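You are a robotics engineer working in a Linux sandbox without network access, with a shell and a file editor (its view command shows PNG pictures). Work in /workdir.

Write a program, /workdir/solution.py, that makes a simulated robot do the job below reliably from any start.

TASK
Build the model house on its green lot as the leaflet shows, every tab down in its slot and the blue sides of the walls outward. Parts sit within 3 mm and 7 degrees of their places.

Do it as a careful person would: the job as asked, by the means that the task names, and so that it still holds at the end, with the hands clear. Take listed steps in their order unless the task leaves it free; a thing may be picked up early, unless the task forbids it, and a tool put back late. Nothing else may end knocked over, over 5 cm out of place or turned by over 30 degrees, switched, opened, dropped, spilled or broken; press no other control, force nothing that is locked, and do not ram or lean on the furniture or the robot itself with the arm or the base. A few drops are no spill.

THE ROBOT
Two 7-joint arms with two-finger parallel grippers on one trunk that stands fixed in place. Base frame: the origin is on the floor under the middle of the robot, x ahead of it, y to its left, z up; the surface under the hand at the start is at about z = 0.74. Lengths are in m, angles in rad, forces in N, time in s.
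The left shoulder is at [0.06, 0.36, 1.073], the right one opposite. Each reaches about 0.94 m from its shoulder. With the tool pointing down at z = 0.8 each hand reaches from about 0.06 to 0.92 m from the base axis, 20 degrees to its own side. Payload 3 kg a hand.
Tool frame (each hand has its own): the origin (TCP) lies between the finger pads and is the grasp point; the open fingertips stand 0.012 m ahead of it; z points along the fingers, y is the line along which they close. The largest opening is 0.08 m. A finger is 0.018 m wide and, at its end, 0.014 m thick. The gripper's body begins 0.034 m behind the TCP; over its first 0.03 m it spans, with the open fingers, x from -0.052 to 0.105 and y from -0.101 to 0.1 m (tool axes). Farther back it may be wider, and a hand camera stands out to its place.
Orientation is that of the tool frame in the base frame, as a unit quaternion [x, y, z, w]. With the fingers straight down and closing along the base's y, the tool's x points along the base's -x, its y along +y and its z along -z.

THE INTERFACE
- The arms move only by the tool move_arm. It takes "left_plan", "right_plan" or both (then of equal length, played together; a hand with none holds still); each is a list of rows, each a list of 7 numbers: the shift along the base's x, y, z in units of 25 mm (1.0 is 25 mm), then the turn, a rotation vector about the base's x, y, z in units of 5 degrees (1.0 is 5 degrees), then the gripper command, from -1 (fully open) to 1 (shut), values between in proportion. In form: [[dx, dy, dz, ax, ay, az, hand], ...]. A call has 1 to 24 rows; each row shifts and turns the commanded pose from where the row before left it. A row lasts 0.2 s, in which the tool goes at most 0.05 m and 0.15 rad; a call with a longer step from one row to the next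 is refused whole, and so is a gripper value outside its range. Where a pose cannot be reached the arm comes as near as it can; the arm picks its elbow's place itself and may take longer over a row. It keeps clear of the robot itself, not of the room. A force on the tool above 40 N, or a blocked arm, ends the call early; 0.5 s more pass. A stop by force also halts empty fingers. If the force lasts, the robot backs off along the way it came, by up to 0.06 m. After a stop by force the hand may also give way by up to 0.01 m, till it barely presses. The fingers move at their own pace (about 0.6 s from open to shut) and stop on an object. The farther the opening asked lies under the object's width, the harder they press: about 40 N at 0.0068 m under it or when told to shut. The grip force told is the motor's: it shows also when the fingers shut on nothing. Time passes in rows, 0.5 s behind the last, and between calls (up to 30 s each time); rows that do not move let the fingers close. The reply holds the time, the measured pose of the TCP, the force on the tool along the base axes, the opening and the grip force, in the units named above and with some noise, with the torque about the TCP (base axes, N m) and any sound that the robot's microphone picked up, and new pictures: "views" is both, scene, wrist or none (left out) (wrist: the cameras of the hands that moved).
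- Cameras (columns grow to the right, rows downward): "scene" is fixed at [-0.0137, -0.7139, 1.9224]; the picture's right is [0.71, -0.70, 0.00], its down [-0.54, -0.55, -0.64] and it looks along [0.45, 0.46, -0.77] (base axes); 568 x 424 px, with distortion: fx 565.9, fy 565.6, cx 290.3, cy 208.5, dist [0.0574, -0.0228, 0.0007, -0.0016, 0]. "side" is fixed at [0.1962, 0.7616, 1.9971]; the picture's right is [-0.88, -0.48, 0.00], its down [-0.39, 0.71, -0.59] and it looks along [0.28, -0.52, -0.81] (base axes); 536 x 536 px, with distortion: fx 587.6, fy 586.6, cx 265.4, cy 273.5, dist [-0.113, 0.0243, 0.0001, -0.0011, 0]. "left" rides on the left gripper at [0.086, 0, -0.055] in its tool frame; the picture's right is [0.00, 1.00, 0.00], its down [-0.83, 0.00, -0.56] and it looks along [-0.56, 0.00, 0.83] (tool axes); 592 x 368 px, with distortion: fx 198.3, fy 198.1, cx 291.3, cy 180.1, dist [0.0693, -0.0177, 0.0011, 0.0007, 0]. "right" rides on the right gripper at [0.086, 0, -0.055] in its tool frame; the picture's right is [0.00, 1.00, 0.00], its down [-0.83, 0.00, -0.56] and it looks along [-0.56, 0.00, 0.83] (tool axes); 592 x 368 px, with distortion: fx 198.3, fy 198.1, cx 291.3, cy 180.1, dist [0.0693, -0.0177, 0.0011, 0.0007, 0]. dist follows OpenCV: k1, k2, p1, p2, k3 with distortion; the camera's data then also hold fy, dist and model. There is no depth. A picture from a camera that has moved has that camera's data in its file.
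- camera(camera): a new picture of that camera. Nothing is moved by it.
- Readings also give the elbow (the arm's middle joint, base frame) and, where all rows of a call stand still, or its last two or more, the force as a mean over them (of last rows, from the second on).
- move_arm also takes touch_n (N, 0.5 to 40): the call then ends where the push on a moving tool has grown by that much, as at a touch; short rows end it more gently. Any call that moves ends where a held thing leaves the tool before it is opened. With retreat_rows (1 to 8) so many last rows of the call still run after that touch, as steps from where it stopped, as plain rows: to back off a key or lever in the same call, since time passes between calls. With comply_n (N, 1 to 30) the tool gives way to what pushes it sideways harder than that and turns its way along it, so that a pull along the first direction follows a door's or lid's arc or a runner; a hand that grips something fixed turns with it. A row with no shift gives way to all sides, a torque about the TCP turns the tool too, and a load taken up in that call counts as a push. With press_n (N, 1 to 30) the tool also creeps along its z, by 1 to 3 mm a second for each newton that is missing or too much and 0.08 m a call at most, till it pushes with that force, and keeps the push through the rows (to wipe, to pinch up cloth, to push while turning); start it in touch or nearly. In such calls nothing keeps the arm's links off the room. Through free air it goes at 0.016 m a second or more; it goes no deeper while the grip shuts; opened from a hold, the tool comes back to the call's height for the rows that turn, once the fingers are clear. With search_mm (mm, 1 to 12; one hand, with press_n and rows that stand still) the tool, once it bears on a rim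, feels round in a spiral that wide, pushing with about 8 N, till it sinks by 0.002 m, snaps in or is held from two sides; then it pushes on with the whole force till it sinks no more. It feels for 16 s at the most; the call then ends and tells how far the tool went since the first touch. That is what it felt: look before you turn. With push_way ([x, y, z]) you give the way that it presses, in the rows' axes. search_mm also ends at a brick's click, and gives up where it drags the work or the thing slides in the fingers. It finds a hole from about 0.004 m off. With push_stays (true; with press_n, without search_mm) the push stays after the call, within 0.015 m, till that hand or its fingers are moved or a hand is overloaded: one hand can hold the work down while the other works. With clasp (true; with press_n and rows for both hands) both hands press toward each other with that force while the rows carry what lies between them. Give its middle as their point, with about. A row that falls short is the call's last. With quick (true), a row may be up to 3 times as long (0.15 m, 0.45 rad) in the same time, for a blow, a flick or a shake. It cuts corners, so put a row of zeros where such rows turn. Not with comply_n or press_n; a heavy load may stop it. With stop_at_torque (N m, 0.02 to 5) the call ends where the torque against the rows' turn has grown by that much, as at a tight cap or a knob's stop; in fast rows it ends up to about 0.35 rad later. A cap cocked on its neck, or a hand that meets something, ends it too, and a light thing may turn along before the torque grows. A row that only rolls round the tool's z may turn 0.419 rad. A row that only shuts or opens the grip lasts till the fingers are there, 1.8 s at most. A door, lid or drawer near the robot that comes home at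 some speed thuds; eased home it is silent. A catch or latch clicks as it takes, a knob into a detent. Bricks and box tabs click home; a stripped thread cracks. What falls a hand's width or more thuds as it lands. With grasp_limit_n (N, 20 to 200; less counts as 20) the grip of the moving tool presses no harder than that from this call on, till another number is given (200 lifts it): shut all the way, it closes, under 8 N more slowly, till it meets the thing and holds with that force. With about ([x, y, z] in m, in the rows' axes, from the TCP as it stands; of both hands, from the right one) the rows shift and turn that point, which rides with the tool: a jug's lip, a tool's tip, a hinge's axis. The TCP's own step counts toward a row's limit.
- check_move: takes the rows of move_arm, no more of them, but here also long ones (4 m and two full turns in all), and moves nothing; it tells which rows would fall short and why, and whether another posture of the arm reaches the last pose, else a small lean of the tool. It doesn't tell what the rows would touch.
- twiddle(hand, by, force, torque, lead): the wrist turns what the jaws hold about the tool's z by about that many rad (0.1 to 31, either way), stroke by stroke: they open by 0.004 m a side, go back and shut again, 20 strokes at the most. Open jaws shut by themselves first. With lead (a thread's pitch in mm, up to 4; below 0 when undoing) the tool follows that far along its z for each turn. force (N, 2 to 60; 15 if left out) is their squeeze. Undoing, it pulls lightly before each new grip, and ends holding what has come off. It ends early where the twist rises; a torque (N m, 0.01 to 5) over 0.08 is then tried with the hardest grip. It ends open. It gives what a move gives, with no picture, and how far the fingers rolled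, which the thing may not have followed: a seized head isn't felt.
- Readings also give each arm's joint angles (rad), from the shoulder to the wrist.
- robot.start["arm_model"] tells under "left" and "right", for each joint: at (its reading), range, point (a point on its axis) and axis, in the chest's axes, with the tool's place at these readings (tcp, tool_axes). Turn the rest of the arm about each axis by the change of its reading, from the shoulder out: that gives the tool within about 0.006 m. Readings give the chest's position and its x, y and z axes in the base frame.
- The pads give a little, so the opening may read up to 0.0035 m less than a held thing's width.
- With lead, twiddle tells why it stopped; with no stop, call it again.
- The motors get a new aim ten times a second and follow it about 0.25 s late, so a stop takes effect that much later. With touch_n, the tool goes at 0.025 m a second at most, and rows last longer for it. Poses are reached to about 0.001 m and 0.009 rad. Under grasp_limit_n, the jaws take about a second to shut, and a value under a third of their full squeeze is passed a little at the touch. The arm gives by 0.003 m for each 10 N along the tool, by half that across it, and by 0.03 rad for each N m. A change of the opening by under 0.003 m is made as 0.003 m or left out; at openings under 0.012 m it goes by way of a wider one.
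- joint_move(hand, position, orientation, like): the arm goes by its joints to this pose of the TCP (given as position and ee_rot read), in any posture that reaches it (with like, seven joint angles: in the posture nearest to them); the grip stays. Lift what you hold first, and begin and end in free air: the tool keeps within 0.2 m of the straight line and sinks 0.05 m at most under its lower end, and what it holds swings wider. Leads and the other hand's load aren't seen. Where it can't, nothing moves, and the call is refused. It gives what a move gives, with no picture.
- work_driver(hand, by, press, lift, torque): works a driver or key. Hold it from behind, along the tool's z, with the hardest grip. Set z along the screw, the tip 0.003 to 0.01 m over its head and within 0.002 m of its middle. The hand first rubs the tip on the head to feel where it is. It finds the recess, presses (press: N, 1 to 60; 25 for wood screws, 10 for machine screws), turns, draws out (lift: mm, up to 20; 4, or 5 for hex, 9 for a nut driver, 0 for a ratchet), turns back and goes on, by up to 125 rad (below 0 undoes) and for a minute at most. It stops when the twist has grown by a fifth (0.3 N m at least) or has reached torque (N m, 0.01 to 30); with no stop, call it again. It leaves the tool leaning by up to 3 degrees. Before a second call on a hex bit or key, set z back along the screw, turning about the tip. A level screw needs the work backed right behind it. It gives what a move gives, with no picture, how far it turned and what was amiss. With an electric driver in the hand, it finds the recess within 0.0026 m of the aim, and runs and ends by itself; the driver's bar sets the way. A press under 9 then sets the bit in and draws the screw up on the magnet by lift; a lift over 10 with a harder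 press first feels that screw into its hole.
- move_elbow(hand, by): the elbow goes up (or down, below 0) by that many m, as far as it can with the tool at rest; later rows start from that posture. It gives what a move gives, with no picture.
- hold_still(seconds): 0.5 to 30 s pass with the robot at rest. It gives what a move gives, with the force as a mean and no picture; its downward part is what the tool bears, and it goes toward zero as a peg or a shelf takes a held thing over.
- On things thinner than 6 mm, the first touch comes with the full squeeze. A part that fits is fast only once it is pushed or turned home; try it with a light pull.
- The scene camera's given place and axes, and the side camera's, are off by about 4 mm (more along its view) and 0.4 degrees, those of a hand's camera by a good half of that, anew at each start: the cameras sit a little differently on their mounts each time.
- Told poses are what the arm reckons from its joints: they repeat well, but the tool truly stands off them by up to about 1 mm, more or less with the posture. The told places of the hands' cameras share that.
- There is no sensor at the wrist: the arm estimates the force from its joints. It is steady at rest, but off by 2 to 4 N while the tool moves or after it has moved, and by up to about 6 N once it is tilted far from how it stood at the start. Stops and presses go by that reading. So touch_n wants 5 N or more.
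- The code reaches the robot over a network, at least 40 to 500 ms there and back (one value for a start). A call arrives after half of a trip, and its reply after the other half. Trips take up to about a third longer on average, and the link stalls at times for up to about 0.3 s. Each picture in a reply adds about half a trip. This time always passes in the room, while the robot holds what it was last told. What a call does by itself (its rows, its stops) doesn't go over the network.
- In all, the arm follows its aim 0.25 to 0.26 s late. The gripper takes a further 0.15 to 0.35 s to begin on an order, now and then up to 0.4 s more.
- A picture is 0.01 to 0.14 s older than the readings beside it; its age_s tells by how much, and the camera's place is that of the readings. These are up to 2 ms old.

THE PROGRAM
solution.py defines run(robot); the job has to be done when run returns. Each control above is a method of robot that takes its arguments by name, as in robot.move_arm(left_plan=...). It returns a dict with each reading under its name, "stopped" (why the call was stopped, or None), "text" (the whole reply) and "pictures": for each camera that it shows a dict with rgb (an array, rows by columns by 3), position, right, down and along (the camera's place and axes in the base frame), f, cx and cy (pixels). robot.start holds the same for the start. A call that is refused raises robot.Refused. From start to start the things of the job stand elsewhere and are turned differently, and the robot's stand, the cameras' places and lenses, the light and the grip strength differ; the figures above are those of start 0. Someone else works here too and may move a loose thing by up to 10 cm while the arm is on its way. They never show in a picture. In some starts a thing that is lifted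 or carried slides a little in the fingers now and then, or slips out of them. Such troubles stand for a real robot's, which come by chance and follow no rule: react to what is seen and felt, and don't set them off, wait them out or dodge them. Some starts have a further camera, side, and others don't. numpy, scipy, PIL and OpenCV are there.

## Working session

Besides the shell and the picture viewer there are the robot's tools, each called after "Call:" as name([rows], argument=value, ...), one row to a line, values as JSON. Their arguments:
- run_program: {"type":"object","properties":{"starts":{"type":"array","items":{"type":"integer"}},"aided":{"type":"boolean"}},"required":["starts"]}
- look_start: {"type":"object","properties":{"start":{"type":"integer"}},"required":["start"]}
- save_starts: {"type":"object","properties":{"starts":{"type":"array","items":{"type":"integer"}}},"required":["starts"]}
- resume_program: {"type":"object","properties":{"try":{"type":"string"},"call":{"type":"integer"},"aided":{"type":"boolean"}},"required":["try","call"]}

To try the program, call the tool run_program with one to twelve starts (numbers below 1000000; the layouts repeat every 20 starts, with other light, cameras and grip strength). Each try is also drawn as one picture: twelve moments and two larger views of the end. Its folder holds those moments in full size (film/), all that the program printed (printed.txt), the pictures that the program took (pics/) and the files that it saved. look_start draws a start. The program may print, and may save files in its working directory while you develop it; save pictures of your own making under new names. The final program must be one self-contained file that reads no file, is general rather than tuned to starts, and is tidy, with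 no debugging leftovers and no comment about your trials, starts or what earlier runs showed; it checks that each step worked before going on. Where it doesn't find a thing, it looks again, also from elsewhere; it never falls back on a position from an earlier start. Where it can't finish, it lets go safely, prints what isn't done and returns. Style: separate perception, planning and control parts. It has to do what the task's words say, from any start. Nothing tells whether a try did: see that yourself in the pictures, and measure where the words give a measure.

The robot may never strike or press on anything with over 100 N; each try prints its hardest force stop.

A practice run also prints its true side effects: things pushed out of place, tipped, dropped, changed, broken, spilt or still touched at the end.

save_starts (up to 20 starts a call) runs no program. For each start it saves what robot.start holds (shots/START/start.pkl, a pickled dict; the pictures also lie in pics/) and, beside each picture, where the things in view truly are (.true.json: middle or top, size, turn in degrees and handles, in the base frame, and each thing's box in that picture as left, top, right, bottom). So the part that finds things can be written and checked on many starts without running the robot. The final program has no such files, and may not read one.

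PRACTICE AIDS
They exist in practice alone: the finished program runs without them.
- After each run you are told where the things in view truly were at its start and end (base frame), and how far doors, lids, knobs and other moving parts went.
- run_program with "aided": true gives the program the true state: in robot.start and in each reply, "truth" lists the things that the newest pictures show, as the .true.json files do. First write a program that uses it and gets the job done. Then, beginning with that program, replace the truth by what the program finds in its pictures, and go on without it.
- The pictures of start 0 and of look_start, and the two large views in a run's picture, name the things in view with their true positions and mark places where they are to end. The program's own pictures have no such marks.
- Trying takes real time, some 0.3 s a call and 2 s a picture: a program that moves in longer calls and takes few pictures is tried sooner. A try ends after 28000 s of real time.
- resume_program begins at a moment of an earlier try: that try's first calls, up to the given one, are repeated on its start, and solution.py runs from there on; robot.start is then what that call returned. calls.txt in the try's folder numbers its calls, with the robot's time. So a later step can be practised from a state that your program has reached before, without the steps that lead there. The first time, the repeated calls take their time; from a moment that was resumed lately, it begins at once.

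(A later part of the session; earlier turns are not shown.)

```bash
cd /workdir && sed -n 1,360p src/c_perception.py
```

```text
# =============================================================================================
# Perception
# =============================================================================================

# A colour is told relative to the table's: the logarithm of its brightness, and of its red and
# its blue over its green. Each paint is a mixture of (share, three means, three spreads).
PAINT_COLOURS = {
    TABLE: [(0.7, 0.0, 0.0, 0.0, 0.12, 0.012, 0.015), (0.3, -0.25, 0.005, -0.005, 0.22, 0.02, 0.025)],
    WHITE: [(0.5, 0.25, 0.03, -0.065, 0.18, 0.015, 0.02), (0.5, -0.25, 0.035, -0.075, 0.32, 0.025, 0.035)],
    BLUE: [(0.7, -0.7, -0.21, 0.07, 0.3, 0.045, 0.035), (0.3, -0.95, -0.1, 0.02, 0.35, 0.07, 0.06)],
    GLASS: [(1.0, -1.1, 0.03, -0.07, 0.4, 0.07, 0.09)],
    RED: [(0.7, -0.55, 0.65, -0.06, 0.35, 0.22, 0.05), (0.3, -0.7, 0.35, -0.12, 0.5, 0.17, 0.08)],
    WOOD: [(0.6, -0.05, 0.16, -0.29, 0.18, 0.025, 0.045), (0.4, -0.6, 0.17, -0.31, 0.35, 0.035, 0.055)],
    FLOOR: [(1.0, -0.3, 0.28, -0.37, 0.28, 0.04, 0.055)],
    LAWN: [(0.8, -0.42, -0.25, -0.56, 0.16, 0.025, 0.04), (0.2, -0.8, -0.22, -0.53, 0.3, 0.05, 0.08)],
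    SOIL: [(1.0, -1.35, 0.2, -0.16, 0.25, 0.07, 0.09)],
    SLOT: [(1.0, -1.35, 0.05, -0.34, 0.5, 0.2, 0.2)],
    SLATE: [(0.7, -0.6, -0.01, 0.025, 0.18, 0.015, 0.018), (0.3, -1.1, 0.02, -0.03, 0.28, 0.05, 0.08)],
    PINK: [(1.0, -0.15, 0.39, 0.11, 0.24, 0.035, 0.03)],
    LEAF: [(1.0, -0.9, -0.27, -0.43, 0.25, 0.05, 0.07)],
    BARK: [(1.0, -0.9, 0.2, -0.21, 0.3, 0.06, 0.07)],
    PAPER: [(0.7, 0.25, 0.04, -0.09, 0.2, 0.025, 0.04), (0.3, -0.3, 0.0, -0.15, 0.45, 0.12, 0.2)],
    BRICK: [(1.0, -1.1, 0.03, -0.05, 0.28, 0.045, 0.08)],
}
DARK_FLOOR = 8.0
# Colours are quantised on a scale that is finest near grey.
COLOUR_SCALE = np.array([2.0, 0.08, 0.08], np.float32)
COLOUR_LOW = np.array([-0.95, -2.8, -3.1], np.float32)
COLOUR_STEP = np.array([0.03, 0.1, 0.1], np.float32)
COLOUR_BINS = (46, 62, 55)


def colour_odds():
    """For every paint, the log-likelihood of every quantised colour."""
    axes = [scale * np.sinh(low + step * (np.arange(bins) + 0.5))
            for scale, low, step, bins in zip(COLOUR_SCALE, COLOUR_LOW, COLOUR_STEP, COLOUR_BINS)]
    odds = np.zeros((len(PAINT_COLOURS) + 1, np.prod(COLOUR_BINS)), np.float32)
    for paint, mixture in PAINT_COLOURS.items():
        density = 0
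        for share, *numbers in mixture:
            bells = [np.exp(-0.5 * ((axis - mean) / spread) ** 2) / (2.507 * spread)
                     for axis, mean, spread in zip(axes, numbers[:3], numbers[3:])]
            density = density + share * np.einsum('i,j,k->ijk', *bells).ravel()
        odds[paint] = np.log(density + 0.3)
    odds[ANYTHING] = 1.0
    return odds


def typical_tone(mixture):
    _, light, red, blue = mixture[0][:4]
    return np.exp(light - (red + blue) / 3 + np.array([red, 0, blue]))


COLOUR_ODDS = colour_odds()
PAINT_TONES = np.array([np.ones(3)] + [typical_tone(PAINT_COLOURS[paint]) for paint in sorted(PAINT_COLOURS)])


def colour_of(logs):
    return np.stack([logs.mean(-1), logs[..., 0] - logs[..., 1], logs[..., 2] - logs[..., 1]], -1)


class Canvas:
    """What a pinhole camera would see of the known things: the paint and 1 / depth of each pixel."""

    def __init__(self, lens, paint, nearness):
        self.lens, self.paint, self.nearness = lens, paint, nearness

    def copy(self):
        return Canvas(self.lens, self.paint.copy(), self.nearness.copy())

    def draw(self, things, camera):
        for thing in things:
            relative = inverse(camera) @ thing.pose
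            eye = inverse(relative)[:3, 3]
            for lift, patches in ((1.0, thing.kind.faces), (1.0001, thing.kind.decals)):
                for patch in patches:
                    distance = (patch.points[0] - eye) @ patch.normal
                    if distance < -1e-5:
                        plane = relative[:3, :3] @ patch.normal * (lift / distance)
                        self.fill(apply(relative, patch.points), plane, patch.paint)
        return self

    def fill(self, points, plane, paint):
        nearest, farthest = points[:, 2].min(), points[:, 2].max()
        if nearest < 0.01:
            return
        focal, centre = self.lens
        pixels = points[:, :2] / points[:, 2:] * focal + centre
        x0, y0 = np.maximum(pixels.min(0), 0).astype(int)
        x1, y1 = np.minimum(pixels.max(0) + 2, self.paint.shape[::-1]).astype(int)
        if x1 <= x0 or y1 <= y0:
            return
        mask = np.zeros((y1 - y0, x1 - x0), np.uint8)
        cv2.fillConvexPoly(mask, np.round((pixels - (x0, y0)) * 16).astype(np.int32), 1, shift=4)
        nearness = ((np.arange(x0, x1) - centre[0]) * (plane[0] / focal) + plane[2]
                    + (np.arange(y0, y1)[:, None] - centre[1]) * (plane[1] / focal))
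        nearness = np.clip(nearness, 1 / farthest, 1.0001 / nearest)
        front = (mask > 0) & (nearness > self.nearness[y0:y1, x0:x1])
        self.nearness[y0:y1, x0:x1][front] = nearness[front]
        self.paint[y0:y1, x0:x1][front] = paint


class Table:
    """The table top: its height and the corners of the part known to be there."""

    def __init__(self):
        self.height, self.low, self.high = 0.74, np.array([0.25, -0.55]), np.array([1.1, 0.55])

    def grid(self, low, high, cell):
        xs, ys = [np.arange(low[k], high[k], cell) for k in (0, 1)]
        return np.stack(np.meshgrid(xs, ys, [self.height], indexing='ij'), -1)[:, :, 0].astype(np.float32)

    def find_sides(self, views):
        """Its side edges are the innermost steps in brightness that run all along x."""
        grid = self.grid((0.45, -0.95), (1.05, 0.95), 5 * MM)
        steps = []
        for view in views:
            local = apply(inverse(view.camera), grid)
            index = view.index(view.pixels(local))
            light = np.where(view.blind.take(index) | (local[..., 2] < 0.05), np.nan, view.rgb[..., 1].take(index))
            steps.append(np.abs(np.log((light[:, 2:] + DARK_FLOOR) / (light[:, :-2] + DARK_FLOOR))))
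        steps, ys = np.ma.median(np.ma.masked_invalid(np.vstack(steps)), 0).filled(0), grid[0, 1:-1, 1]
        for corner, side in ((self.low, -1), (self.high, 1)):
            corner[1] = side * np.abs(ys[(side * ys > 0.45) & (steps > 0.08)]).min(initial=0.75)


class Eye:
    """What has been learnt about one hand's camera: its true place on the mount, and its colour cast."""

    def __init__(self):
        self.mount = np.eye(4)
        self.table_colour = None


class View:
    """One picture of a hand's camera, undistorted, with its colours told relative to the table's."""

    def __init__(self, eye, picture, robot_parts, table):
        self.eye, self.slack, self.table = eye, np.eye(4), table
        axes = np.array([picture['right'], picture['down'], picture['along']]).T
        self.told = pose(Rotation.from_matrix(axes).as_matrix(), picture['position'])
        self.focal, self.centre = picture['f'], np.array([picture['cx'], picture['cy']]) - 0.5
        self.size = np.array(picture['rgb'].shape[1::-1])
        lenses = [np.array([[self.focal, 0, self.centre[0]], [0, focal_y, self.centre[1]], [0, 0, 1]])
                  for focal_y in (picture.get('fy', self.focal), self.focal)]
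        maps = cv2.initUndistortRectifyMap(lenses[0], np.array(picture.get('dist', [0.0] * 5), float), None,
                                           lenses[1], tuple(self.size), cv2.CV_32FC1)
        rgb = cv2.remap(np.ascontiguousarray(picture['rgb']), *maps, cv2.INTER_CUBIC)
        self.blind = self.blind_spots(maps, robot_parts)
        self.rgb = cv2.GaussianBlur(rgb, (0, 0), 0.6)
        logs = np.log(self.rgb.astype(np.float32) + DARK_FLOOR)
        self.table_colour = self.balance(logs)
        colours = colour_of(logs - self.table_colour.astype(np.float32))
        bins = ((np.arcsinh(colours / COLOUR_SCALE) - COLOUR_LOW) / COLOUR_STEP).astype(np.int32)
        self.code = np.ravel_multi_index(np.moveaxis(bins, -1, 0), COLOUR_BINS, mode='clip').astype(np.int32)
        self.backdrop = self.inland = self.odds = None

    @property
    def camera(self):
        return self.told @ self.eye.mount @ self.slack

    def blank(self):
        shape = self.size[::-1]
        return Canvas((self.focal, self.centre), np.zeros(shape, np.uint8), np.full(shape, 0.1, np.float32))

    def blind_spots(self, maps, robot_parts):
        """Pixels that show the robot itself or lie outside the picture."""
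        hidden = self.blank().draw(robot_parts, self.camera).nearness > 0.1
        hidden |= (maps[0] < 0) | (maps[0] > self.size[0] - 1) | (maps[1] < 0) | (maps[1] > 0.92 * self.size[1])
        hidden[[0, -1]] = hidden[:, [0, -1]] = True
        return cv2.dilate(hidden.astype(np.uint8), np.ones((7, 7), np.uint8)) > 0

    def bare_table(self):
        canvas, camera = self.blank(), self.camera.astype(np.float32)
        across, down = [((np.arange(n) - c) / self.focal).astype(np.float32) for n, c in zip(self.size, self.centre)]
        rays = [row[0] * across + row[1] * down[:, None] + row[2] for row in camera[:3]]
        nearness = np.maximum(rays[2] / np.float32(self.table.height - camera[2, 3]), 0.1)
        canvas.paint[:] = TABLE
        for k in (0, 1):
            reach = camera[k, 3] + rays[k] / nearness
            canvas.paint[(reach < self.table.low[k]) | (reach > self.table.high[k])] = ANYTHING
        canvas.nearness[:] = nearness
        return canvas

    def balance(self, logs):
        """The table's colour in this picture: the commonest grey where the table ought to be."""
        logs = logs[::3, ::3][((self.bare_table().paint == TABLE) & ~self.blind)[::3, ::3]]
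        colours, known = colour_of(logs), self.eye.table_colour
        if len(logs) < 300:
            return np.full(3, 4.9) if known is None else known
        cast = np.median(colours[:, 1:], 0) if known is None else colour_of(known)[1:]
        for tolerance in (0.04, 0.03, 0.02):
            grey = (np.abs(colours[:, 1:] - cast) < tolerance).all(1) & (colours[:, 0] > 4.1)
            if grey.sum() < 300:
                return np.median(logs, 0) if known is None else known
            if known is None:
                cast = np.median(colours[grey, 1:], 0)
        tint = np.array([cast[0], 0, cast[1]])
        self.eye.table_colour = np.percentile(colours[grey, 0], 65) + tint - tint.mean()
        return self.eye.table_colour

    def expect(self, things):
        """Take these things as known, so that only what they don't explain counts as evidence."""
        self.backdrop = self.bare_table().draw([thing for thing in things if thing.pose is not None], self.camera)
        self.backdrop.nearness[self.blind] = 1000
        self.backdrop.paint[self.backdrop.paint == PAPER] = ANYTHING
        nearby = [grow(self.backdrop.paint, np.ones((5, 5), np.uint8)) for grow in (cv2.dilate, cv2.erode)]
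        self.inland = nearby[0] == nearby[1]
        self.odds = np.max([COLOUR_ODDS[paint, self.code] - doubt
                            for paint, doubt in zip([self.backdrop.paint, *nearby], (0, 0.7, 0.7))], 0)

    def pixels(self, local):
        """Pixel places of points in the camera's frame."""
        return local[..., :2] * (self.focal / np.maximum(local[..., 2:], 1e-3)) + self.centre

    def index(self, pixels):
        """Flat indices of pixel places; what falls outside lands on the blind border."""
        columns = np.clip(pixels[..., 0] + 0.5, 0, self.size[0] - 1).astype(np.int32)
        return np.clip(pixels[..., 1] + 0.5, 0, self.size[1] - 1).astype(np.int32) * self.size[0] + columns

    def evidence(self, local, paints):
        """How much better these paints explain the picture at these points, and which are in sight."""
        index = self.index(self.pixels(local))
        in_sight = (local[..., 2] > 0.02) & (self.backdrop.nearness.take(index) * (local[..., 2] - 2 * MM) < 1)
        gain = COLOUR_ODDS.take(paints * COLOUR_ODDS.shape[1] + self.code.take(index)) - self.odds.take(index)
        return np.clip(gain, -3, np.float32(3) * (self.backdrop.paint.take(index) != ANYTHING)) * in_sight, in_sight


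def colour_scores(kind, poses, views, samples):
    """For each pose: the evidence summed over the pixels the thing would cover, and their number."""
    skin = kind.skin
    points, normals, paints = skin.point[:samples], skin.normal[:samples], skin.paint[:samples]
    scores, covered = np.zeros((2, len(poses)))
    for view in views:
        relative = (inverse(view.camera) @ poses).astype(np.float32)
        axes, origins = relative[:, :3, :3], relative[:, None, :3, 3]
        local = points @ axes.transpose(0, 2, 1) + origins
        eyes = -(origins @ axes)[:, 0]
        facing = eyes @ normals.T - (points * normals).sum(1)
        seen = skin.seen[((eyes - kind.body.middle) @ SIGHT_LINES.T).argmax(1), :samples]
        gain, in_sight = view.evidence(local, paints)
        area = np.maximum(facing, 0) * (seen & in_sight) / np.maximum(local[..., 2], 0.02) ** 3
        area *= view.focal ** 2 * skin.area / len(points)
        scores += (gain * area).sum(1)
        covered += area.sum(1)
    return scores, covered


def match_edges(view, thing, canvas, reach):
    """Look across each edge of the thing that is in sight for the edge in the picture, up to `reach` px off."""
    edge, relative = thing.kind.outline, inverse(view.camera) @ thing.pose
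    to_eye = inverse(relative)[:3, 3] - edge.point
    contour = (to_eye * edge.beyond).sum(1) <= 0
    local = apply(relative, edge.point)
    live = np.flatnonzero(((to_eye * edge.normal).sum(1) > 0) & (contour | ~edge.rounded) & (local[:, 2] > 0.02))
    local = local[live]
    pixels = view.pixels(local)
    stroke = view.pixels(local + edge.tangent[live] @ relative[:3, :3].T * edge.length[live, None]) - pixels
    outward = unit(stroke[:, ::-1] * (-1, 1))
    inner, outer = view.index(pixels - 1.0 * outward), view.index(pixels + 2.0 * outward)
    nearness = np.maximum(canvas.nearness.take(inner), canvas.nearness.take(outer))
    clear = (nearness * (local[:, 2] - 6 * MM) < 1) & (canvas.paint.take(inner) == edge.paint[live])
    live, local, pixels, outward, outer = live[clear], local[clear], pixels[clear], outward[clear], outer[clear]
    if not len(live):
        return None
    offsets = np.arange(-reach - 1, reach + 1.01, 0.5)
    places = (pixels[:, None] + offsets[:, None] * outward[:, None]).astype(np.float32)
    profile = cv2.remap(view.rgb, places, None, cv2.INTER_LINEAR) * np.exp(-view.table_colour)
    slope = profile[:, 3:] + profile[:, 2:-1] - profile[:, 1:-2] - profile[:, :-3]
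    offsets = (offsets[3:] + offsets[:-3]) / 2
    contrast = PAINT_TONES[canvas.paint.take(outer)] - PAINT_TONES[edge.paint[live]]
    strength = np.maximum((slope * unit(contrast)[:, None]).sum(2), 0.6 * np.linalg.norm(slope, axis=2))
    before, peak, after = strength[:, :-2], strength[:, 1:-1], strength[:, 2:]
    merit = np.where((peak >= before) & (peak > after), np.sqrt(peak), 0) * np.exp(-0.7 * (offsets[1:-1] / reach) ** 2)
    best = np.arange(len(live)), merit.argmax(1)
    miss = offsets[1:-1][best[1]] + 0.25 * (before - after)[best] / np.minimum((before + after - 2 * peak)[best], -1e-6)
    push = np.c_[outward, -(outward * local[:, :2]).sum(1) / local[:, 2]] * (view.focal / local[:, 2:])
    return SimpleNamespace(
        point=apply(view.camera, local), push=push @ view.camera[:3, :3].T, miss=np.clip(miss, -reach, reach),
        sure=np.clip(peak[best] / 0.1 - 0.3, 0, 1) * (merit[best] > 0),
        weight=np.linalg.norm(stroke[clear], axis=1) * np.where(contour[live], 1, 0.5)
        * np.where(contrast.any(1), 1, 0.4))


class Freedom:
    """A small unknown motion in a given frame, and how far it is expected to go (mm, degrees)."""

    def __init__(self, frame, shifts, turns):
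        self.frame, self.step = frame, np.zeros(6)
        self.spread = np.r_[np.broadcast_to(shifts, 3) * MM, np.broadcast_to(turns, 3) * DEG]

    @property
    def motion(self):
        return shift(self.step[:3]) @ turn(self.step[3:])

    def moved(self, T):
        return self.frame @ self.motion @ inverse(self.frame) @ T


def leverage(frame, edges):
    """How each matched edge moves in the picture with a small motion in this frame."""
    return np.c_[edges.push @ frame[:3, :3], np.cross(edges.point - frame[:3, 3], edges.push) @ frame[:3, :3]]


def adjust(fits, views, reaches=(4, 3, 2, 2), slacks=None, mounts=None):
    """Fit things to the edges in the views, whose backdrops must leave them out.

    fits, slacks and mounts give a Freedom for each thing, view and eye that may move.
    """
    slacks, mounts = slacks or {}, mounts or {}
    freedoms = [*fits.values(), *slacks.values(), *mounts.values()]
    columns = {id(freedom): slice(6 * k, 6 * k + 6) for k, freedom in enumerate(freedoms)}
    stiffness = np.concatenate([freedom.spread for freedom in freedoms]) ** -2.0
    starts = {thing: thing.pose for thing in fits}
    starts.update({view: view.slack for view in slacks})
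    starts.update({eye: eye.mount for eye in mounts})
    for reach in reaches:
        rows, misses, weights = [np.zeros((0, len(stiffness)))], [[]], [[]]
        for view in views:
            canvas = view.backdrop.copy().draw(fits, view.camera)
            for thing, freedom in fits.items():
                edges = match_edges(view, thing, canvas, reach)
                if edges is None:
                    continue
                row = np.zeros((len(edges.miss), len(stiffness)))
                row[:, columns[id(freedom)]] = leverage(freedom.frame @ freedom.motion, edges)
                for wobble in (slacks.get(view), mounts.get(view.eye)):
                    if wobble:
                        row[:, columns[id(wobble)]] = -leverage(view.camera, edges)
                rows.append(row)
                misses.append(edges.miss)
                weights.append(edges.sure * edges.weight * 0.7)
        rows, misses, weights = np.vstack(rows), np.concatenate(misses), np.concatenate(weights)
        steps, change = np.concatenate([freedom.step for freedom in freedoms]), np.zeros(len(stiffness))
        for tolerance in (0.6 * reach, 0.4 * reach, 0.25 * reach):
            weighted = rows.T * (weights / (1 + ((misses - rows @ change) / tolerance) ** 2))
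            change = np.linalg.solve(weighted @ rows + np.diag(stiffness), weighted @ misses - stiffness * steps)
        for freedom in freedoms:
            freedom.step = freedom.step + change[columns[id(freedom)]]
        for thing, freedom in fits.items():
            thing.pose = freedom.moved(starts[thing])
        for view, freedom in slacks.items():
            view.slack = starts[view] @ freedom.motion
        for eye, freedom in mounts.items():
            eye.mount = starts[eye] @ freedom.motion


def judge(thing, views):
    """How well the thing at its pose explains the views, whose backdrops must leave it out."""
    (score,), (covered,) = colour_scores(thing.kind, thing.pose[None], views, None)
    length = found = 0
    for view in views:
        edges = match_edges(view, thing, view.backdrop.copy().draw([thing], view.camera), 2)
        if edges is not None:
            length += edges.weight.sum()
            found += edges.weight @ (edges.sure * np.exp(-0.5 * (edges.miss / 0.8) ** 2))
    colour, edges = score / max(covered, 1), found / max(length, 1)
    return SimpleNamespace(score=max(score + 0.5 * covered, 0) * edges ** 2, covered=covered, colour=colour,
```

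```bash
cd /workdir && sed -n 361,702p src/c_perception.py
```

```text
                           edges=edges, good=edges > 0.55 and colour > 0.5 and covered > 100)


class Relief:
    """The height of the known things over the table, seen from straight above."""
    CELL, ABOVE = 3 * MM, 60.0

    def __init__(self, things, table):
        self.table, self.corner = table, np.array([0.1, 1.0])
        camera = shift(self.corner, table.height + self.ABOVE) @ turn(EX, np.pi)
        canvas = Canvas((self.ABOVE / self.CELL, np.zeros(2)), np.zeros((670, 400), np.uint8),
                        np.full((670, 400), 1 / self.ABOVE))
        self.heights = camera[2, 3] - 1 / canvas.draw(things, camera).nearness

    def at(self, points):
        cells = ((points[..., :2] - self.corner) * (1, -1) / self.CELL + 0.5).astype(int)
        return self.heights[np.clip(cells[..., 1], 0, 669), np.clip(cells[..., 0], 0, 399)]

    def rest(self, kind, poses):
        """The poses lowered or raised until they touch."""
        points = kind.body.wire[::len(kind.body.wire) // 100 + 1] @ poses[:, :3, :3].transpose(0, 2, 1)
        points += poses[:, None, :3, 3]
        poses = poses.copy()
        poses[:, 2, 3] += (self.at(points) - points[..., 2]).max(1)
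        return poses


def lowest(kind, poses):
    return (poses[..., 2, :3] @ kind.body.corners.T).min(-1) + poses[..., 2, 3]


def unexplained_spots(kind, views, table, count, near=None):
    """The places (x, y) that show most of this kind's colours where no known thing accounts for them."""
    cell = 6 * MM
    low, high = table.low, table.high
    if near is not None:
        low, high = np.maximum(low, near[0][:2] - near[1]), np.minimum(high, near[0][:2] + near[1])
    if (high - low < 2 * cell).any():
        return []
    grid = table.grid(low, high, cell)
    paints = np.flatnonzero(np.bincount(kind.skin.paint) > 0.15 * len(kind.skin.paint))
    strength = np.zeros(grid.shape[:2], np.float32)
    for height in (6, 20, 35, 55, 75, 100):
        total, seen = 0, 1
        for view in views:
            local = apply(inverse(view.camera).astype(np.float32), grid + np.float32(height * MM) * EZ)
            gains, in_sight = zip(*[view.evidence(local, paint) for paint in paints])
            total, seen = total + np.max(gains, 0), seen + in_sight[0]
        strength = np.maximum(strength, total / seen - 0.5)
    strength = cv2.GaussianBlur(strength.astype(np.float32), (0, 0), 0.35 * kind.body.radius / cell)
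    spots = []
    while len(spots) < count and strength.max() > 0.02:
        spots.append(grid[np.unravel_index(strength.argmax(), strength.shape)][:2].astype(float))
        strength[np.linalg.norm(grid[..., :2] - spots[-1], axis=2) < 0.9 * kind.body.radius] = 0
    return spots


def scatter(poses, middle, shifts, turns, rng):
    """The poses with random shifts and random turns about the given middle, of these spreads."""
    turned = poses.copy()
    turned[:, :3, :3] = Rotation.from_rotvec(rng.normal(size=(len(poses), 3)) * turns).as_matrix() @ poses[:, :3, :3]
    turned[:, :3, 3] += (poses[:, :3, :3] - turned[:, :3, :3]) @ middle + rng.normal(size=(len(poses), 3)) * shifts
    return turned


def distinct(kind, poses, scores, count, apart):
    """The best poses that do not just repeat one another."""
    probes = np.c_[kind.body.middle + np.vstack([np.eye(3), -np.eye(3)]) * 0.7 * kind.body.radius, np.ones(6)].T
    if len(kind.twins) > 2:
        probes = probes[:, [2, 5]]
    order = np.argsort(-scores)[:50 * count]
    marks = (poses[order] @ probes)[:, :3]
    alive, chosen = np.ones(len(order), bool), []
    while alive.any() and len(chosen) < count:
        chosen.append(order[alive.argmax()])
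        for twin in kind.twins[:2]:
            alive &= np.linalg.norm(marks - (poses[chosen[-1]] @ twin @ probes)[:3], axis=1).max(1) > apart
    return poses[chosen]


def climb(kind, poses, views, table, level, rng):
    """Improve guesses by colour alone, trying ever smaller random changes on ever fewer of them."""
    radius, middle = kind.body.radius, kind.body.middle
    poses = distinct(kind, poses, colour_scores(kind, poses, views, 100)[0], 24, 0.5 * radius)
    for size, count, samples in ((0.2, 24, 100), (0.15, 16, 150), (0.1, 12, 200), (0.08, 8, 300), (0.05, 6, 400),
                                 (0.035, 5, 500), (0.025, 4, 600), (0.015, 4, 800)):
        poses, brood = poses[:count], 600 // count // (1 + samples // 400)
        tilting = (np.arange(brood * len(poses)) % 2)[:, None] * (not level)
        spread = np.where(np.arange(brood * len(poses)) % brood, size, 0)[:, None] * np.where(EZ, tilting, 1)
        turns = 1.3 * spread[:, :1] * np.where(EZ, 1, tilting)
        tries = scatter(np.repeat(poses, brood, 0), middle, spread * radius, turns, rng)
        if not level:
            tries[:, 2, 3] += np.maximum(0, np.minimum(table.height, np.repeat(lowest(kind, poses), brood))
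                                         - lowest(kind, tries))
        scores = colour_scores(kind, tries, views, samples)[0].reshape(len(poses), brood)
        best = scores.argmax(1) + brood * np.arange(len(poses))
        poses = distinct(kind, tries[best], scores.max(1), count, 0.15 * radius)
    return poses


def level_freedom(thing, reach=5):
    return Freedom(shift(thing.middle), (reach, reach, 0.7), (0.15, 0.15, reach))


def loose_freedom(thing):
    return Freedom(shift(thing.middle), 4, 8)


def held_freedom(tool):
    return Freedom(tool, (2, 0.25, 2), (0.5, 3, 0.5))


def view_freedom():
    return Freedom(np.eye(4), 0.7, 0.15)


def nearest_rest(kind, rest, at):
    """The orientation nearest to that of a pose in which the thing lies on the same side as in `rest`."""
    downs = kind.twins[:, :3, :3] @ -rest[2, :3]
    return bring(at[:3, :3] @ downs[(downs @ -at[2, :3]).argmax()], -EZ) @ pose(at[:3, :3])


def rested_pose(thing, table):
    """The nearest pose in which the thing could rest on the bare table."""
    kind = thing.kind
    rested = min((nearest_rest(kind, rest, thing.pose) for rest in kind.rests), key=lambda at: angle_between(at, thing.pose))
    rested[:3, 3] = thing.middle - apply(rested, kind.body.middle)
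    rested[2, 3] += table.height - lowest(kind, rested)
    return rested


def polish(kind, guess, views, table, level=False):
    """Fit a guess to the edges; returns the thing so posed and how well it fits."""
    thing = Thing(kind, guess)
    adjust({thing: level_freedom(thing) if level else loose_freedom(thing)}, views)
    fit = judge(thing, views)
    rested = Thing(kind, rested_pose(thing, table))
    if not level and angle_between(rested.pose, thing.pose) < 14 * DEG and abs(rested.middle - thing.middle)[2] < 6 * MM:
        adjust({rested: level_freedom(rested)}, views, (3, 2, 2))
        rested_fit = judge(rested, views)
        rested_fit.score += 0.08 * abs(rested_fit.score)
        if rested_fit.score > fit.score:
            return rested, rested_fit
    return thing, fit


def best_of(candidates):
    return max(candidates, key=lambda pair: pair[1].score)


def turn_over(thing, fit, views, table, level=False):
    """Of a fitted thing and the same turned end for end, the one that fits best."""
    candidates, middle = [(thing, fit)], thing.kind.body.middle
    for axis in np.eye(3)[2 if level else 0:]:
        if len(thing.kind.twins) == 1 or axis[0]:
            flipped = thing.pose @ shift(middle) @ turn(axis, np.pi) @ shift(-middle)
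            candidates.append(polish(thing.kind, flipped, views, table, level))
    return best_of(candidates)


def search(kind, views, known, table, near=None, level=False, hint=None):
    """The best pose of a thing of this kind in the views, on the whole table or `near` (point, radius).

    Returns the thing and its fit, or None. A `level` thing stands upright on the table; a `hint`
    is the pose in which it was last seen.
    """
    rng, found = np.random.default_rng(len(views)), []
    for view in views:
        view.expect(known)
    if hint is not None:
        found.append(turn_over(*polish(kind, hint, views, table, level), views, table, level))
    berths = np.array([host.pose @ at @ flip for host in known for name, at in host.kind.berths
                       if name == kind.name for flip in HALF_TURN])
    if len(berths):
        for guess in distinct(kind, berths, colour_scores(kind, berths, views, None)[0], 2, 5 * MM):
            found.append(polish(kind, guess, views, table, True))
            found[-1][1].score *= 1.08
    radius, middle, relief = kind.body.radius, kind.body.middle, Relief([] if level else known, table)
    turns = np.array([spin @ rest for rest in kind.rests[:1 if level else None] for spin in ANY_TURN])
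    for spot in unexplained_spots(kind, views, table, 4 if near else 9, near):
        if found and best_of(found)[1].good and best_of(found)[1].edges > 0.65:
            break
        poses = np.repeat(turns, 900 // len(turns), 0)
        if not level:
            poses = np.vstack([poses, scatter(poses[::2], middle, 0, 0.6, rng)])
        poses[:, :3, 3] = np.r_[spot, 0] - poses[:, :3, :3] @ middle
        poses = relief.rest(kind, scatter(poses, middle, 0.2 * radius * (1 - EZ), 0.1 * EZ, rng))
        best = best_of(polish(kind, guess, views, table, level) for guess in climb(kind, poses, views, table, level, rng))
        found.append(turn_over(*best, views, table, level))
    return best_of(found) if found else None


def find_stand(views, table):
    """The leaflet's stand: it faces the robot from the far side of the table."""
    for view in views:
        view.expect([])
    poses = np.array([flat_pose(x, y, table.height, yaw * DEG) for x in np.arange(0.9, 1.25, 0.025)
                      for y in np.arange(-0.4, 0.41, 0.05) for yaw in range(-30, 31, 10)])
    guesses = climb(SHEET_FOOT, poses, views, table, True, np.random.default_rng(0))
    return best_of(polish(STAND, guess, views, table, True) for guess in guesses)[0].pose


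class World:
    """What is believed to stand where."""

    def __init__(self):
        self.table = Table()
        self.stand, self.lot, self.rack, self.strip = [Thing(kind) for kind in (STAND, LOT, RACK, STRIP)]
        self.parts = [Thing(kind) for kind, _, _ in LEAFLET_STEPS]

    @property
    def bases(self):
        return [self.lot, self.rack, self.strip]

    def known(self, *left_out):
        return [thing for thing in [self.stand, *self.bases, *self.parts]
                if thing.pose is not None and thing not in left_out]

    def riders(self, base):
        """The parts that stand in the slots of a base."""
        if base.pose is None:
            return []
        return [part for part in self.parts if part.pose is not None and any(
            name == part.kind.name and distance_between(base.pose @ at, part.pose) < 4 * MM
            for name, at in base.kind.berths)]

    def move(self, thing, to):
        for rider in self.riders(thing):
            rider.pose = to @ inverse(thing.pose) @ rider.pose
        thing.pose = to

    def find(self, thing, views, near=None):
        """Search the views for the thing, and take over the best pose if it fits well.

        Returns whether it does, and where the best pose lies (None if nothing looks like the thing).
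        """
        level = thing in self.bases
        found = search(thing.kind, views, self.known(thing, *self.riders(thing)), self.table, near, level, thing.pose)
        if found is None:
            return False, None
        best, fit = found
        if fit.good:
            self.move(thing, self.rack_facing(best.pose, views) if thing is self.rack else best.pose)
        return fit.good, best.middle

    def rack_facing(self, at, views):
        """The rack looks alike from both ends; the walls in it tell which end is which."""
        if self.rack.pose is not None:
            return min((at @ twin for twin in RACK.twins), key=lambda T: angle_between(T, self.rack.pose))
        return max((at @ twin for twin in RACK.twins), key=lambda T: sum(
            colour_scores(kind, (T @ slot)[None], views, None)[0][0] for kind, slot in zip(RACK_ORDER, RACK_SLOTS)))

    def fill_rack(self):
        """Until each is looked at, the walls are taken to stand in the rack as the kit is packed."""
        waiting = list(self.parts)
        for kind, slot in zip(RACK_ORDER, RACK_SLOTS):
            waiting.pop([part.kind for part in waiting].index(kind)).pose = self.rack.pose @ slot

    def absent(self, views, *left_out):
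        """The known things whose colours are missing where the views should show them."""
        things = [thing for thing in self.known(self.stand, *left_out)]
        for view in views:
            view.expect(self.known())
        absent = []
        for thing in things:
            skin, expected, met = thing.kind.skin, 0, 0
            for view in views:
                relative = inverse(view.camera) @ thing.pose
                local = apply(relative, skin.point)
                index = view.index(view.pixels(local))
                area = np.maximum(-dot(local, skin.normal @ relative[:3, :3].T), 0) / np.maximum(local[:, 2], 0.02) ** 3
                area *= view.inland.take(index) & (np.abs(view.backdrop.nearness.take(index) * local[:, 2] - 1) < 0.015)
                area *= view.focal ** 2 * skin.area / len(local)
                expected += area.sum()
                met += area @ (COLOUR_ODDS[skin.paint, view.code.take(index)] > 0)
            if expected > 60 and met < 0.6 * expected:
                absent.append(thing)
        return absent

    def review(self, views, *left_out):
        """Find again whatever is no longer where it was."""
        for thing in self.absent(views, *left_out):
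            if thing in self.bases or thing in self.absent(views, *left_out):
                self.find(thing, views, (thing.middle, 0.15))

    def calibrate(self, views):
        """Fit the lot and the cameras' true places on their mounts together."""
        for view in views:
            view.expect(self.known(self.lot))
        adjust({self.lot: Freedom(self.lot.pose, (5, 5, 2), (0.1, 0.1, 3))}, views, (5, 4, 3, 2, 2),
               {view: Freedom(np.eye(4), 0.3, 0.08) for view in views},
               {view.eye: Freedom(np.eye(4), (2, 2, 4), 0.35) for view in views})
        self.table.height = self.lot.pose[2, 3] - LOT_HEIGHT

    def confirm(self, part, view):
        """Whether a close view shows everything as it is believed to be; it trims the part's pose."""
        view.expect(self.known(part))
        trimmed = Thing(part.kind, part.pose)
        adjust({trimmed: Freedom(shift(part.middle), (1.2, 1.2, 0.5), (0.7, 0.7, 1.5))}, [view], (5, 4, 3, 2))
        if not judge(trimmed, [view]).good:
            return False
        part.pose = trimmed.pose
        return True

    def fit_in_hand(self, part, tool, views, with_lot=False):
        """Fit a held part, which can only have slid and turned between the pads. Returns whether it fits well."""
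        believed, rng, best = part.pose, np.random.default_rng(0), None
        for view in views:
            view.expect(self.known(part))
        slid = np.array([tool @ shift(x * MM, 0, z * MM) @ turn(EY, angle * DEG) @ inverse(tool) @ believed
                         for x, z, angle in rng.normal(size=(600, 3)) * rng.choice([2, 5, 12], (600, 1))])
        for guess in (believed, *distinct(part.kind, slid, colour_scores(part.kind, slid, views, 500)[0], 3, 3 * MM)):
            trial = Thing(part.kind, guess)
            adjust({trial: held_freedom(tool)}, views, (5, 4, 3, 2), {view: view_freedom() for view in views[1:]})
            fit = judge(trial, views)
            if best is None or fit.score > 1.1 * best[1].score:
                best = trial, fit
            for view in views:
                view.slack = np.eye(4)
        if not best[1].good:
            return False
        part.pose = best[0].pose
        return not with_lot or self.fit_with_lot(part, held_freedom(tool), views[0], views[1:])[1].good

    def fit_with_lot(self, part, freedom, own, others):
        """Fit a part and the lot together. The `own` view sets the frame; the others may be a little off it."""
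        views, lot = [own, *others], Thing(LOT, self.lot.pose)
        for view in views:
            view.expect(self.known(self.lot, part))
            view.slack = np.eye(4)
        adjust({part: freedom, lot: Freedom(lot.pose, (2, 2, 0.8), (0.15, 0.15, 1))}, views, (5, 4, 3, 2, 2),
               {view: view_freedom() for view in others})
        for view in views:
            view.expect(self.known(self.lot))
        lot_fit = judge(lot, views)
        if lot_fit.good:
            riders = [rider for rider in self.riders(self.lot) if rider is not part]
            for thing in [*riders, self.lot]:
                thing.pose = lot.pose @ inverse(self.lot.pose) @ thing.pose
        for view in views:
            view.expect(self.known(part))
        return judge(part, views), lot_fit
```

```bash
cd /workdir && sed -n 1,290p src/d_planning.py
```

```text
# =============================================================================================
# Planning
# =============================================================================================

MARGINS = {FINGER: 0.8 * MM, PALM: 2.5 * MM, WRIST: 10 * MM, LIMB: 10 * MM}
WIDEST = 79 * MM
BACK_OFF = 45 * MM
ARM_BERTH = 12 * MM


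class Setback(Exception):
    """Something did not go as planned; the step is taken up again from what is then seen."""


class Impasse(Exception):
    """The job cannot be taken any further."""


class Arm:
    """Reach and shape of one arm, taken to work with its elbow up."""

    def __init__(self, name, start):
        model = start['arm_model'][name]
        points, axes = np.array(model['point']), np.array(model['axis'])
        hand = np.array(model['tcp']) - points[4]
        self.name = name
        self.shoulder = np.array(start['chest position']) + points[0] @ np.array(start['chest axes'])
        self.upper, self.fore = np.linalg.norm([points[3] - points[0], points[4] - points[3]], axis=1)
        self.kink = np.arccos(abs(unit(points[4] - points[3]) @ axes[4]))
        self.hand_length, self.wrist_offset = abs(hand @ axes[6]), np.linalg.norm(np.cross(hand, axes[6]))
        self.roll_middle = -np.mean(model['range'][6]) * (axes[6] @ model['tool_axes'][2])
        self.roll_limit = np.ptp(model['range'][6]) / 2
        self.side = np.sign(self.shoulder[1])
        self.parking = shift(0.36, 0.5 * self.side, 1.1) @ turn(EY, np.pi)
        self.parked = self.shape(self.parking, WIDEST)

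    def links(self, positions, along):
        """Wrist, elbow and wrist angles with the tool at these positions, pointing along these directions."""
        heel = positions - self.hand_length * along
        forearm = unit(unit(heel - self.shoulder) - 0.6 * EZ)
        for _ in range(4):
            outward = unit(forearm - dot(forearm, along)[..., None] * along)
            wrist = heel - self.wrist_offset * outward
            stretch = np.linalg.norm(wrist - self.shoulder, axis=-1, keepdims=True)
            line = (wrist - self.shoulder) / stretch
            up = unit(EZ - line * line[..., 2:])
            rise, dip = [np.arccos(np.clip((a ** 2 + stretch ** 2 - b ** 2) / (2 * a * stretch), -1, 1))
                         for a, b in ((self.upper, self.fore), (self.fore, self.upper))]
            forearm = np.cos(dip + self.kink) * line - np.sin(dip + self.kink) * up
        hinge = np.cross(outward, along)
        return SimpleNamespace(
            wrist=wrist, elbow=self.shoulder + self.upper * (np.cos(rise) * line + np.sin(rise) * up), hinge=hinge,
            outward=outward, spare=self.upper + self.fore - stretch[..., 0],
            bend=np.arccos(np.clip(dot(forearm, along), -1, 1)),
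            twist=np.arccos(np.clip(dot(np.cross(up, line), hinge), -1, 1)))

    def roll(self, tools, links):
        """The last joint's angle from the middle of its range."""
        side = tools[..., :3, 0]
        angle = np.arctan2(-dot(side, links.hinge), -dot(side, links.outward))
        return (angle - self.roll_middle + np.pi) % (2 * np.pi) - np.pi

    def strain(self, tools):
        """How awkward these tool poses are for the arm; infinite where it cannot take them."""
        links = self.links(tools[..., :3, 3], tools[..., :3, 2])
        roll = np.abs(self.roll(tools, links)) / self.roll_limit
        able = ((links.spare > 0.006) & (links.spare < 0.46) & (links.bend > 0.15) & (links.bend < 2.7)
                & (links.twist < 2.0) & (roll < 0.93) & (links.wrist[..., 0] > 0.2))
        strain = (1.5 * np.exp(-np.abs(links.spare) / 0.015) + np.exp((links.spare - 0.46) / 0.04)
                  + 2 * np.exp(-links.bend / 0.22) + 0.5 * links.twist ** 2 + 0.2 * roll ** 2 + 1.5 * roll ** 12)
        return np.where(able, strain, np.inf)

    def sweep(self, start, goal):
        """Tool poses on a straight line, turning the way round that the last joint allows."""
        ends = np.array([start, goal])
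        rolls = self.roll(ends, self.links(ends[:, :3, 3], ends[:, :3, 2])) + self.roll_middle
        swing = max(abs(rolls[1] - rolls[0]), angle_between(start, goal))
        count = int(max(distance_between(start, goal) / 0.02, swing / 0.14)) + 1
        share = np.arange(1, count + 1)[:, None] / count
        positions = start[:3, 3] + share * (goal[:3, 3] - start[:3, 3])
        along = unit(start[:3, 2] + share * (goal[:3, 2] - start[:3, 2]) - 0.4 * share * (1 - share) * EZ)
        links, angles = self.links(positions, along), rolls[0] + share * (rolls[1] - rolls[0])
        side = -np.cos(angles) * links.outward - np.sin(angles) * links.hinge
        return frames(np.cross(along, side), along, positions)

    def shape(self, tool, opening):
        """The arm's parts with the tool at this pose, fingers first."""
        links = self.links(tool[:3, 3], tool[:3, 2])
        limbs = [Thing(LIMB, shift(far) @ bring(EZ, near - far))
                 for far, near in ((links.wrist, links.elbow), (links.elbow, self.shoulder))]
        return [*gripper(tool, opening), Thing(WRIST, shift(links.wrist) @ bring(EZ, links.hinge)), *limbs]


def gripper(tool, opening):
    return [*fingers(tool, opening), Thing(PALM, tool)]


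def backed(tool, distance):
    return tool @ shift(0, 0, -distance)


class Obstacles:
    """Things to keep clear of, the table under them if one is given, and an arm to give a wider berth."""

    def __init__(self, things, table=None, arm=()):
        self.things, self.floor = [*things, *arm], table.height if table else -np.inf
        self.berths = np.repeat([0, ARM_BERTH], [len(things), len(arm)])
        self.middles = np.array([thing.middle for thing in self.things]).reshape(-1, 3)
        self.radii = np.array([thing.kind.body.radius for thing in self.things])

    def room(self, movers, plenty=6 * MM, enough=0):
        """The least clearance that the movers have beyond their margins, told between `enough` and `plenty`."""
        least = plenty
        for mover in movers:
            body, margin = mover.kind.body, MARGINS.get(mover.kind, 0)
            least = min(least, lowest(mover.kind, mover.pose) - self.floor - margin)
            rough = body.distance(apply(inverse(mover.pose), self.middles)) - self.radii - self.berths
            for k in np.flatnonzero(rough < least + margin):
                if least < enough:
                    return least
                thing, spare = self.things[k], margin + self.berths[k]
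                least = min(least, gap(body, mover.pose, thing.kind.body, thing.pose, max(least + spare, 0)) - spare)
        return least

    def hidden(self, points, eye):
        hidden = np.zeros(len(points), bool)
        way = points.mean(0) - eye
        nearest = eye + np.clip((self.middles - eye) @ way / (way @ way), 0, 1)[:, None] * way
        spread = np.linalg.norm(points - points.mean(0), axis=1).max()
        for k in np.flatnonzero(np.linalg.norm(self.middles - nearest, axis=1) < self.radii + spread):
            inward = inverse(self.things[k].pose)
            hidden |= self.things[k].kind.body.hides(apply(inward, points), apply(inward, eye), 1 * MM)
        return hidden


class Grasps:
    """Ways to hold a part: tool poses in its frame, the widths held, and what speaks against each."""

    # Points on the gripper's leading surfaces; the last column tells which finger they ride with.
    PROBES = np.array(
        [(x, y, -34, 0) for x in (-17, 17) for y in range(-100, 101, 10)]
        + [(*corner, 0) for corner in box(17, 101, (-100, -100)) [::2] + box((-52, 110), 15, (-80, -48))]
        + [(x, side * y, z, side) for side in (-1, 1) for x in (-9, 9) for y, z in ((3, 12), (17, 12), (29, -22))],
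        np.float32)

    def __init__(self, poses, widths, costs):
        self.poses, self.widths, self.costs = np.array(poses), np.array(widths), np.array(costs)

    def probes(self, tools, chosen):
        points = self.PROBES[:, :3] * np.float32(MM) + (
            self.widths[chosen, None] / 2 * self.PROBES[:, 3])[..., None].astype(np.float32) * EY.astype(np.float32)
        tools = tools.astype(np.float32)
        return points @ tools[:, :3, :3].transpose(0, 2, 1) + tools[:, None, :3, 3]


@lru_cache(None)
def grasps_of(kind):
    poses, widths, costs = [], [], []
    weight, angles = kind.skin.point.mean(0), np.arange(24)[:, None] * 15 * DEG
    for point, axis, width in kind.grips:
        point = np.array(point) * MM
        first = EY if abs(axis[2]) > 0.99 else unit(axis * axis[2] - EZ)
        along = np.cos(angles) * first + np.sin(angles) * np.cross(axis, first)
        lever = np.linalg.norm((point - weight) * (1, 1, 0.3))
        for back in (0, 4 * MM, 8 * MM, 10.8 * MM):
            for tool in frames(axis, along, point - back * along):
                x, y, z = np.abs(apply(inverse(tool), kind.body.wire) - (0, 0, -70 * MM)).T
                if not ((x < 20 * MM) & (y < 103 * MM) & (z < 38 * MM)).any():
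                    poses += [tool, tool @ HALF_TURN[1]]
                    widths += [width * MM] * 2
                    costs += [lever / 0.025 + 0.8 * (back / 0.01) ** 2] * 2
    return Grasps(poses, widths, costs)


class Destination:
    """Poses in which a part may be let go, what speaks against each, and the side it comes in from."""

    def __init__(self, seats, costs, side=np.zeros(3)):
        self.seats, self.costs, self.side = np.array(seats), np.array(costs, float), side


def in_order(costs, tries):
    """Indices of the finite costs, cheapest first."""
    order = np.argsort(costs, axis=None)[:tries]
    return zip(*np.unravel_index(order[np.isfinite(costs.take(order))], costs.shape))


def cheapest(plans, among):
    """The cheapest of the first few plans, or None."""
    return min(itertools.islice(filter(None, plans), among), key=lambda plan: plan.cost, default=None)


def tightness(room):
    return 1.5 * (1 - room / (6 * MM)) ** 2


class Transfer:
    """Plans how one part gets from where it is to a destination: in one hand, or handed to the other."""

    def __init__(self, world, arms, part, destination):
        self.world, self.arms, self.part, self.destination = world, arms, part, destination
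        self.scene = Obstacles(world.known(part), world.table)
        self.scenes = {arm: Obstacles(world.known(part), world.table, other.parked) for arm, other in zip(arms, arms[::-1])}
        self.relief = Relief(world.known(part), world.table)
        self.relief.heights = cv2.erode(self.relief.heights, np.ones((3, 3), np.uint8))
        self.itself = Obstacles([Thing(part.kind, np.eye(4))])
        self.grasps = grasps_of(part.kind)
        for name in ('seat_costs', 'openings', 'can_pick', 'can_place'):
            setattr(self, name, lru_cache(None)(getattr(self, name)))

    def rough_costs(self, arm, at, grasps):
        """What speaks against each grasp with the part at this pose, by the quick tests alone."""
        tools = at @ grasps.poses
        costs = np.where(tools[:, 2, 2] < -0.4, 3.4 * (1 + tools[:, 2, 2]), np.inf)
        live = np.flatnonzero(np.isfinite(costs))
        costs[live] += arm.strain(tools[live])
        live = np.flatnonzero(np.isfinite(costs))
        points = grasps.probes(tools[live], live)
        costs[live[(points[..., 2] < self.relief.at(points) - 0.5 * MM).any(1)]] = np.inf
        return costs

    def seat_costs(self, arm, grasps):
        return np.array([self.rough_costs(arm, seat, grasps) for seat in self.destination.seats]
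                        ) + self.destination.costs[:, None]

    def openings(self, n):
        """The openings, widest first, with which the gripper gets on and off the part in this grasp."""
        grasp, width = self.grasps.poses[n], self.grasps.widths[n]
        if Obstacles([Thing(FINGER, finger.pose) for finger in fingers(grasp, width + 1.5 * MM)]).room(
                self.itself.things, 1 * MM) < 0:
            return []
        return [opening for opening in np.clip([width + 16 * MM, width + 9 * MM], 14 * MM, WIDEST)
                if all(self.itself.room(gripper(backed(grasp, back), opening), 1 * MM) >= 0
                       for back in (0, 0.012, 0.028))]

    def way_room(self, arm, tool, opening, *others):
        """The room for the hand at a tool pose, on its way back from there, and at some other poses."""
        least = 6 * MM
        for at in (tool, backed(tool, 0.015), backed(tool, BACK_OFF), *others):
            least = min(least, self.scenes[arm].room(arm.shape(at, opening)) if np.isfinite(arm.strain(at)) else -1)
            if least < 0:
                break
        return least

    def can_pick(self, arm, n):
        tool = self.part.pose @ self.grasps.poses[n]
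        plans = []
        for opening in self.openings(n):
            room = self.way_room(arm, tool, opening, shift(0, 0, 0.03) @ tool)
            if room >= 0:
                slack = (opening - self.grasps.widths[n]) / 2
                plans.append(SimpleNamespace(arm=arm, grasp=self.grasps.poses[n], width=self.grasps.widths[n],
                                             opening=opening, cost=tightness(min(room, slack))))
        return cheapest(plans, 2)

    def can_place(self, arm, k, n):
        return self.openings(n) and self.placing(arm, k, self.grasps.poses[n], self.grasps.widths[n])

    def placing(self, arm, k, grasp, width):
        seat, opening = self.destination.seats[k], np.clip(width + 9 * MM, 14 * MM, WIDEST)
        room = self.way_room(arm, seat @ grasp, opening, shift(self.destination.side + 0.03 * EZ) @ seat @ grasp)
        return SimpleNamespace(seat=seat, index=k, opening=opening, cost=tightness(room)) if room >= 0 else None

    def direct(self):
        """A grasp with which one hand can both take the part and put it in its place."""
        picks = np.array([self.rough_costs(arm, self.part.pose, self.grasps) for arm in self.arms]) + self.grasps.costs
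        costs = picks[:, None] + np.array([self.seat_costs(arm, self.grasps) for arm in self.arms])

        def plans():
            for a, k, n in in_order(costs, 2500):
                pick = self.can_pick(self.arms[a], n)
                place = pick and self.can_place(self.arms[a], k, n)
                if place:
                    yield SimpleNamespace(pick=pick, cost=costs[a, k, n] + pick.cost + place.cost)

        return cheapest(plans(), 14)

    def by_handover(self):
        """A grasp with which one hand can take the part and pass it to the other."""
        costs = np.array([self.rough_costs(arm, self.part.pose, self.grasps) for arm in self.arms]) + self.grasps.costs

        def plans():
            tried = []
            for a, n in in_order(costs, 600):
                grasp = self.grasps.poses[n]
                repeated = any(a == b and distance_between(grasp, other) < 8 * MM and angle_between(grasp, other) < 0.4
                               for b, other in tried)
                pick = not repeated and len(tried) < 30 and self.can_pick(self.arms[a], n)
```

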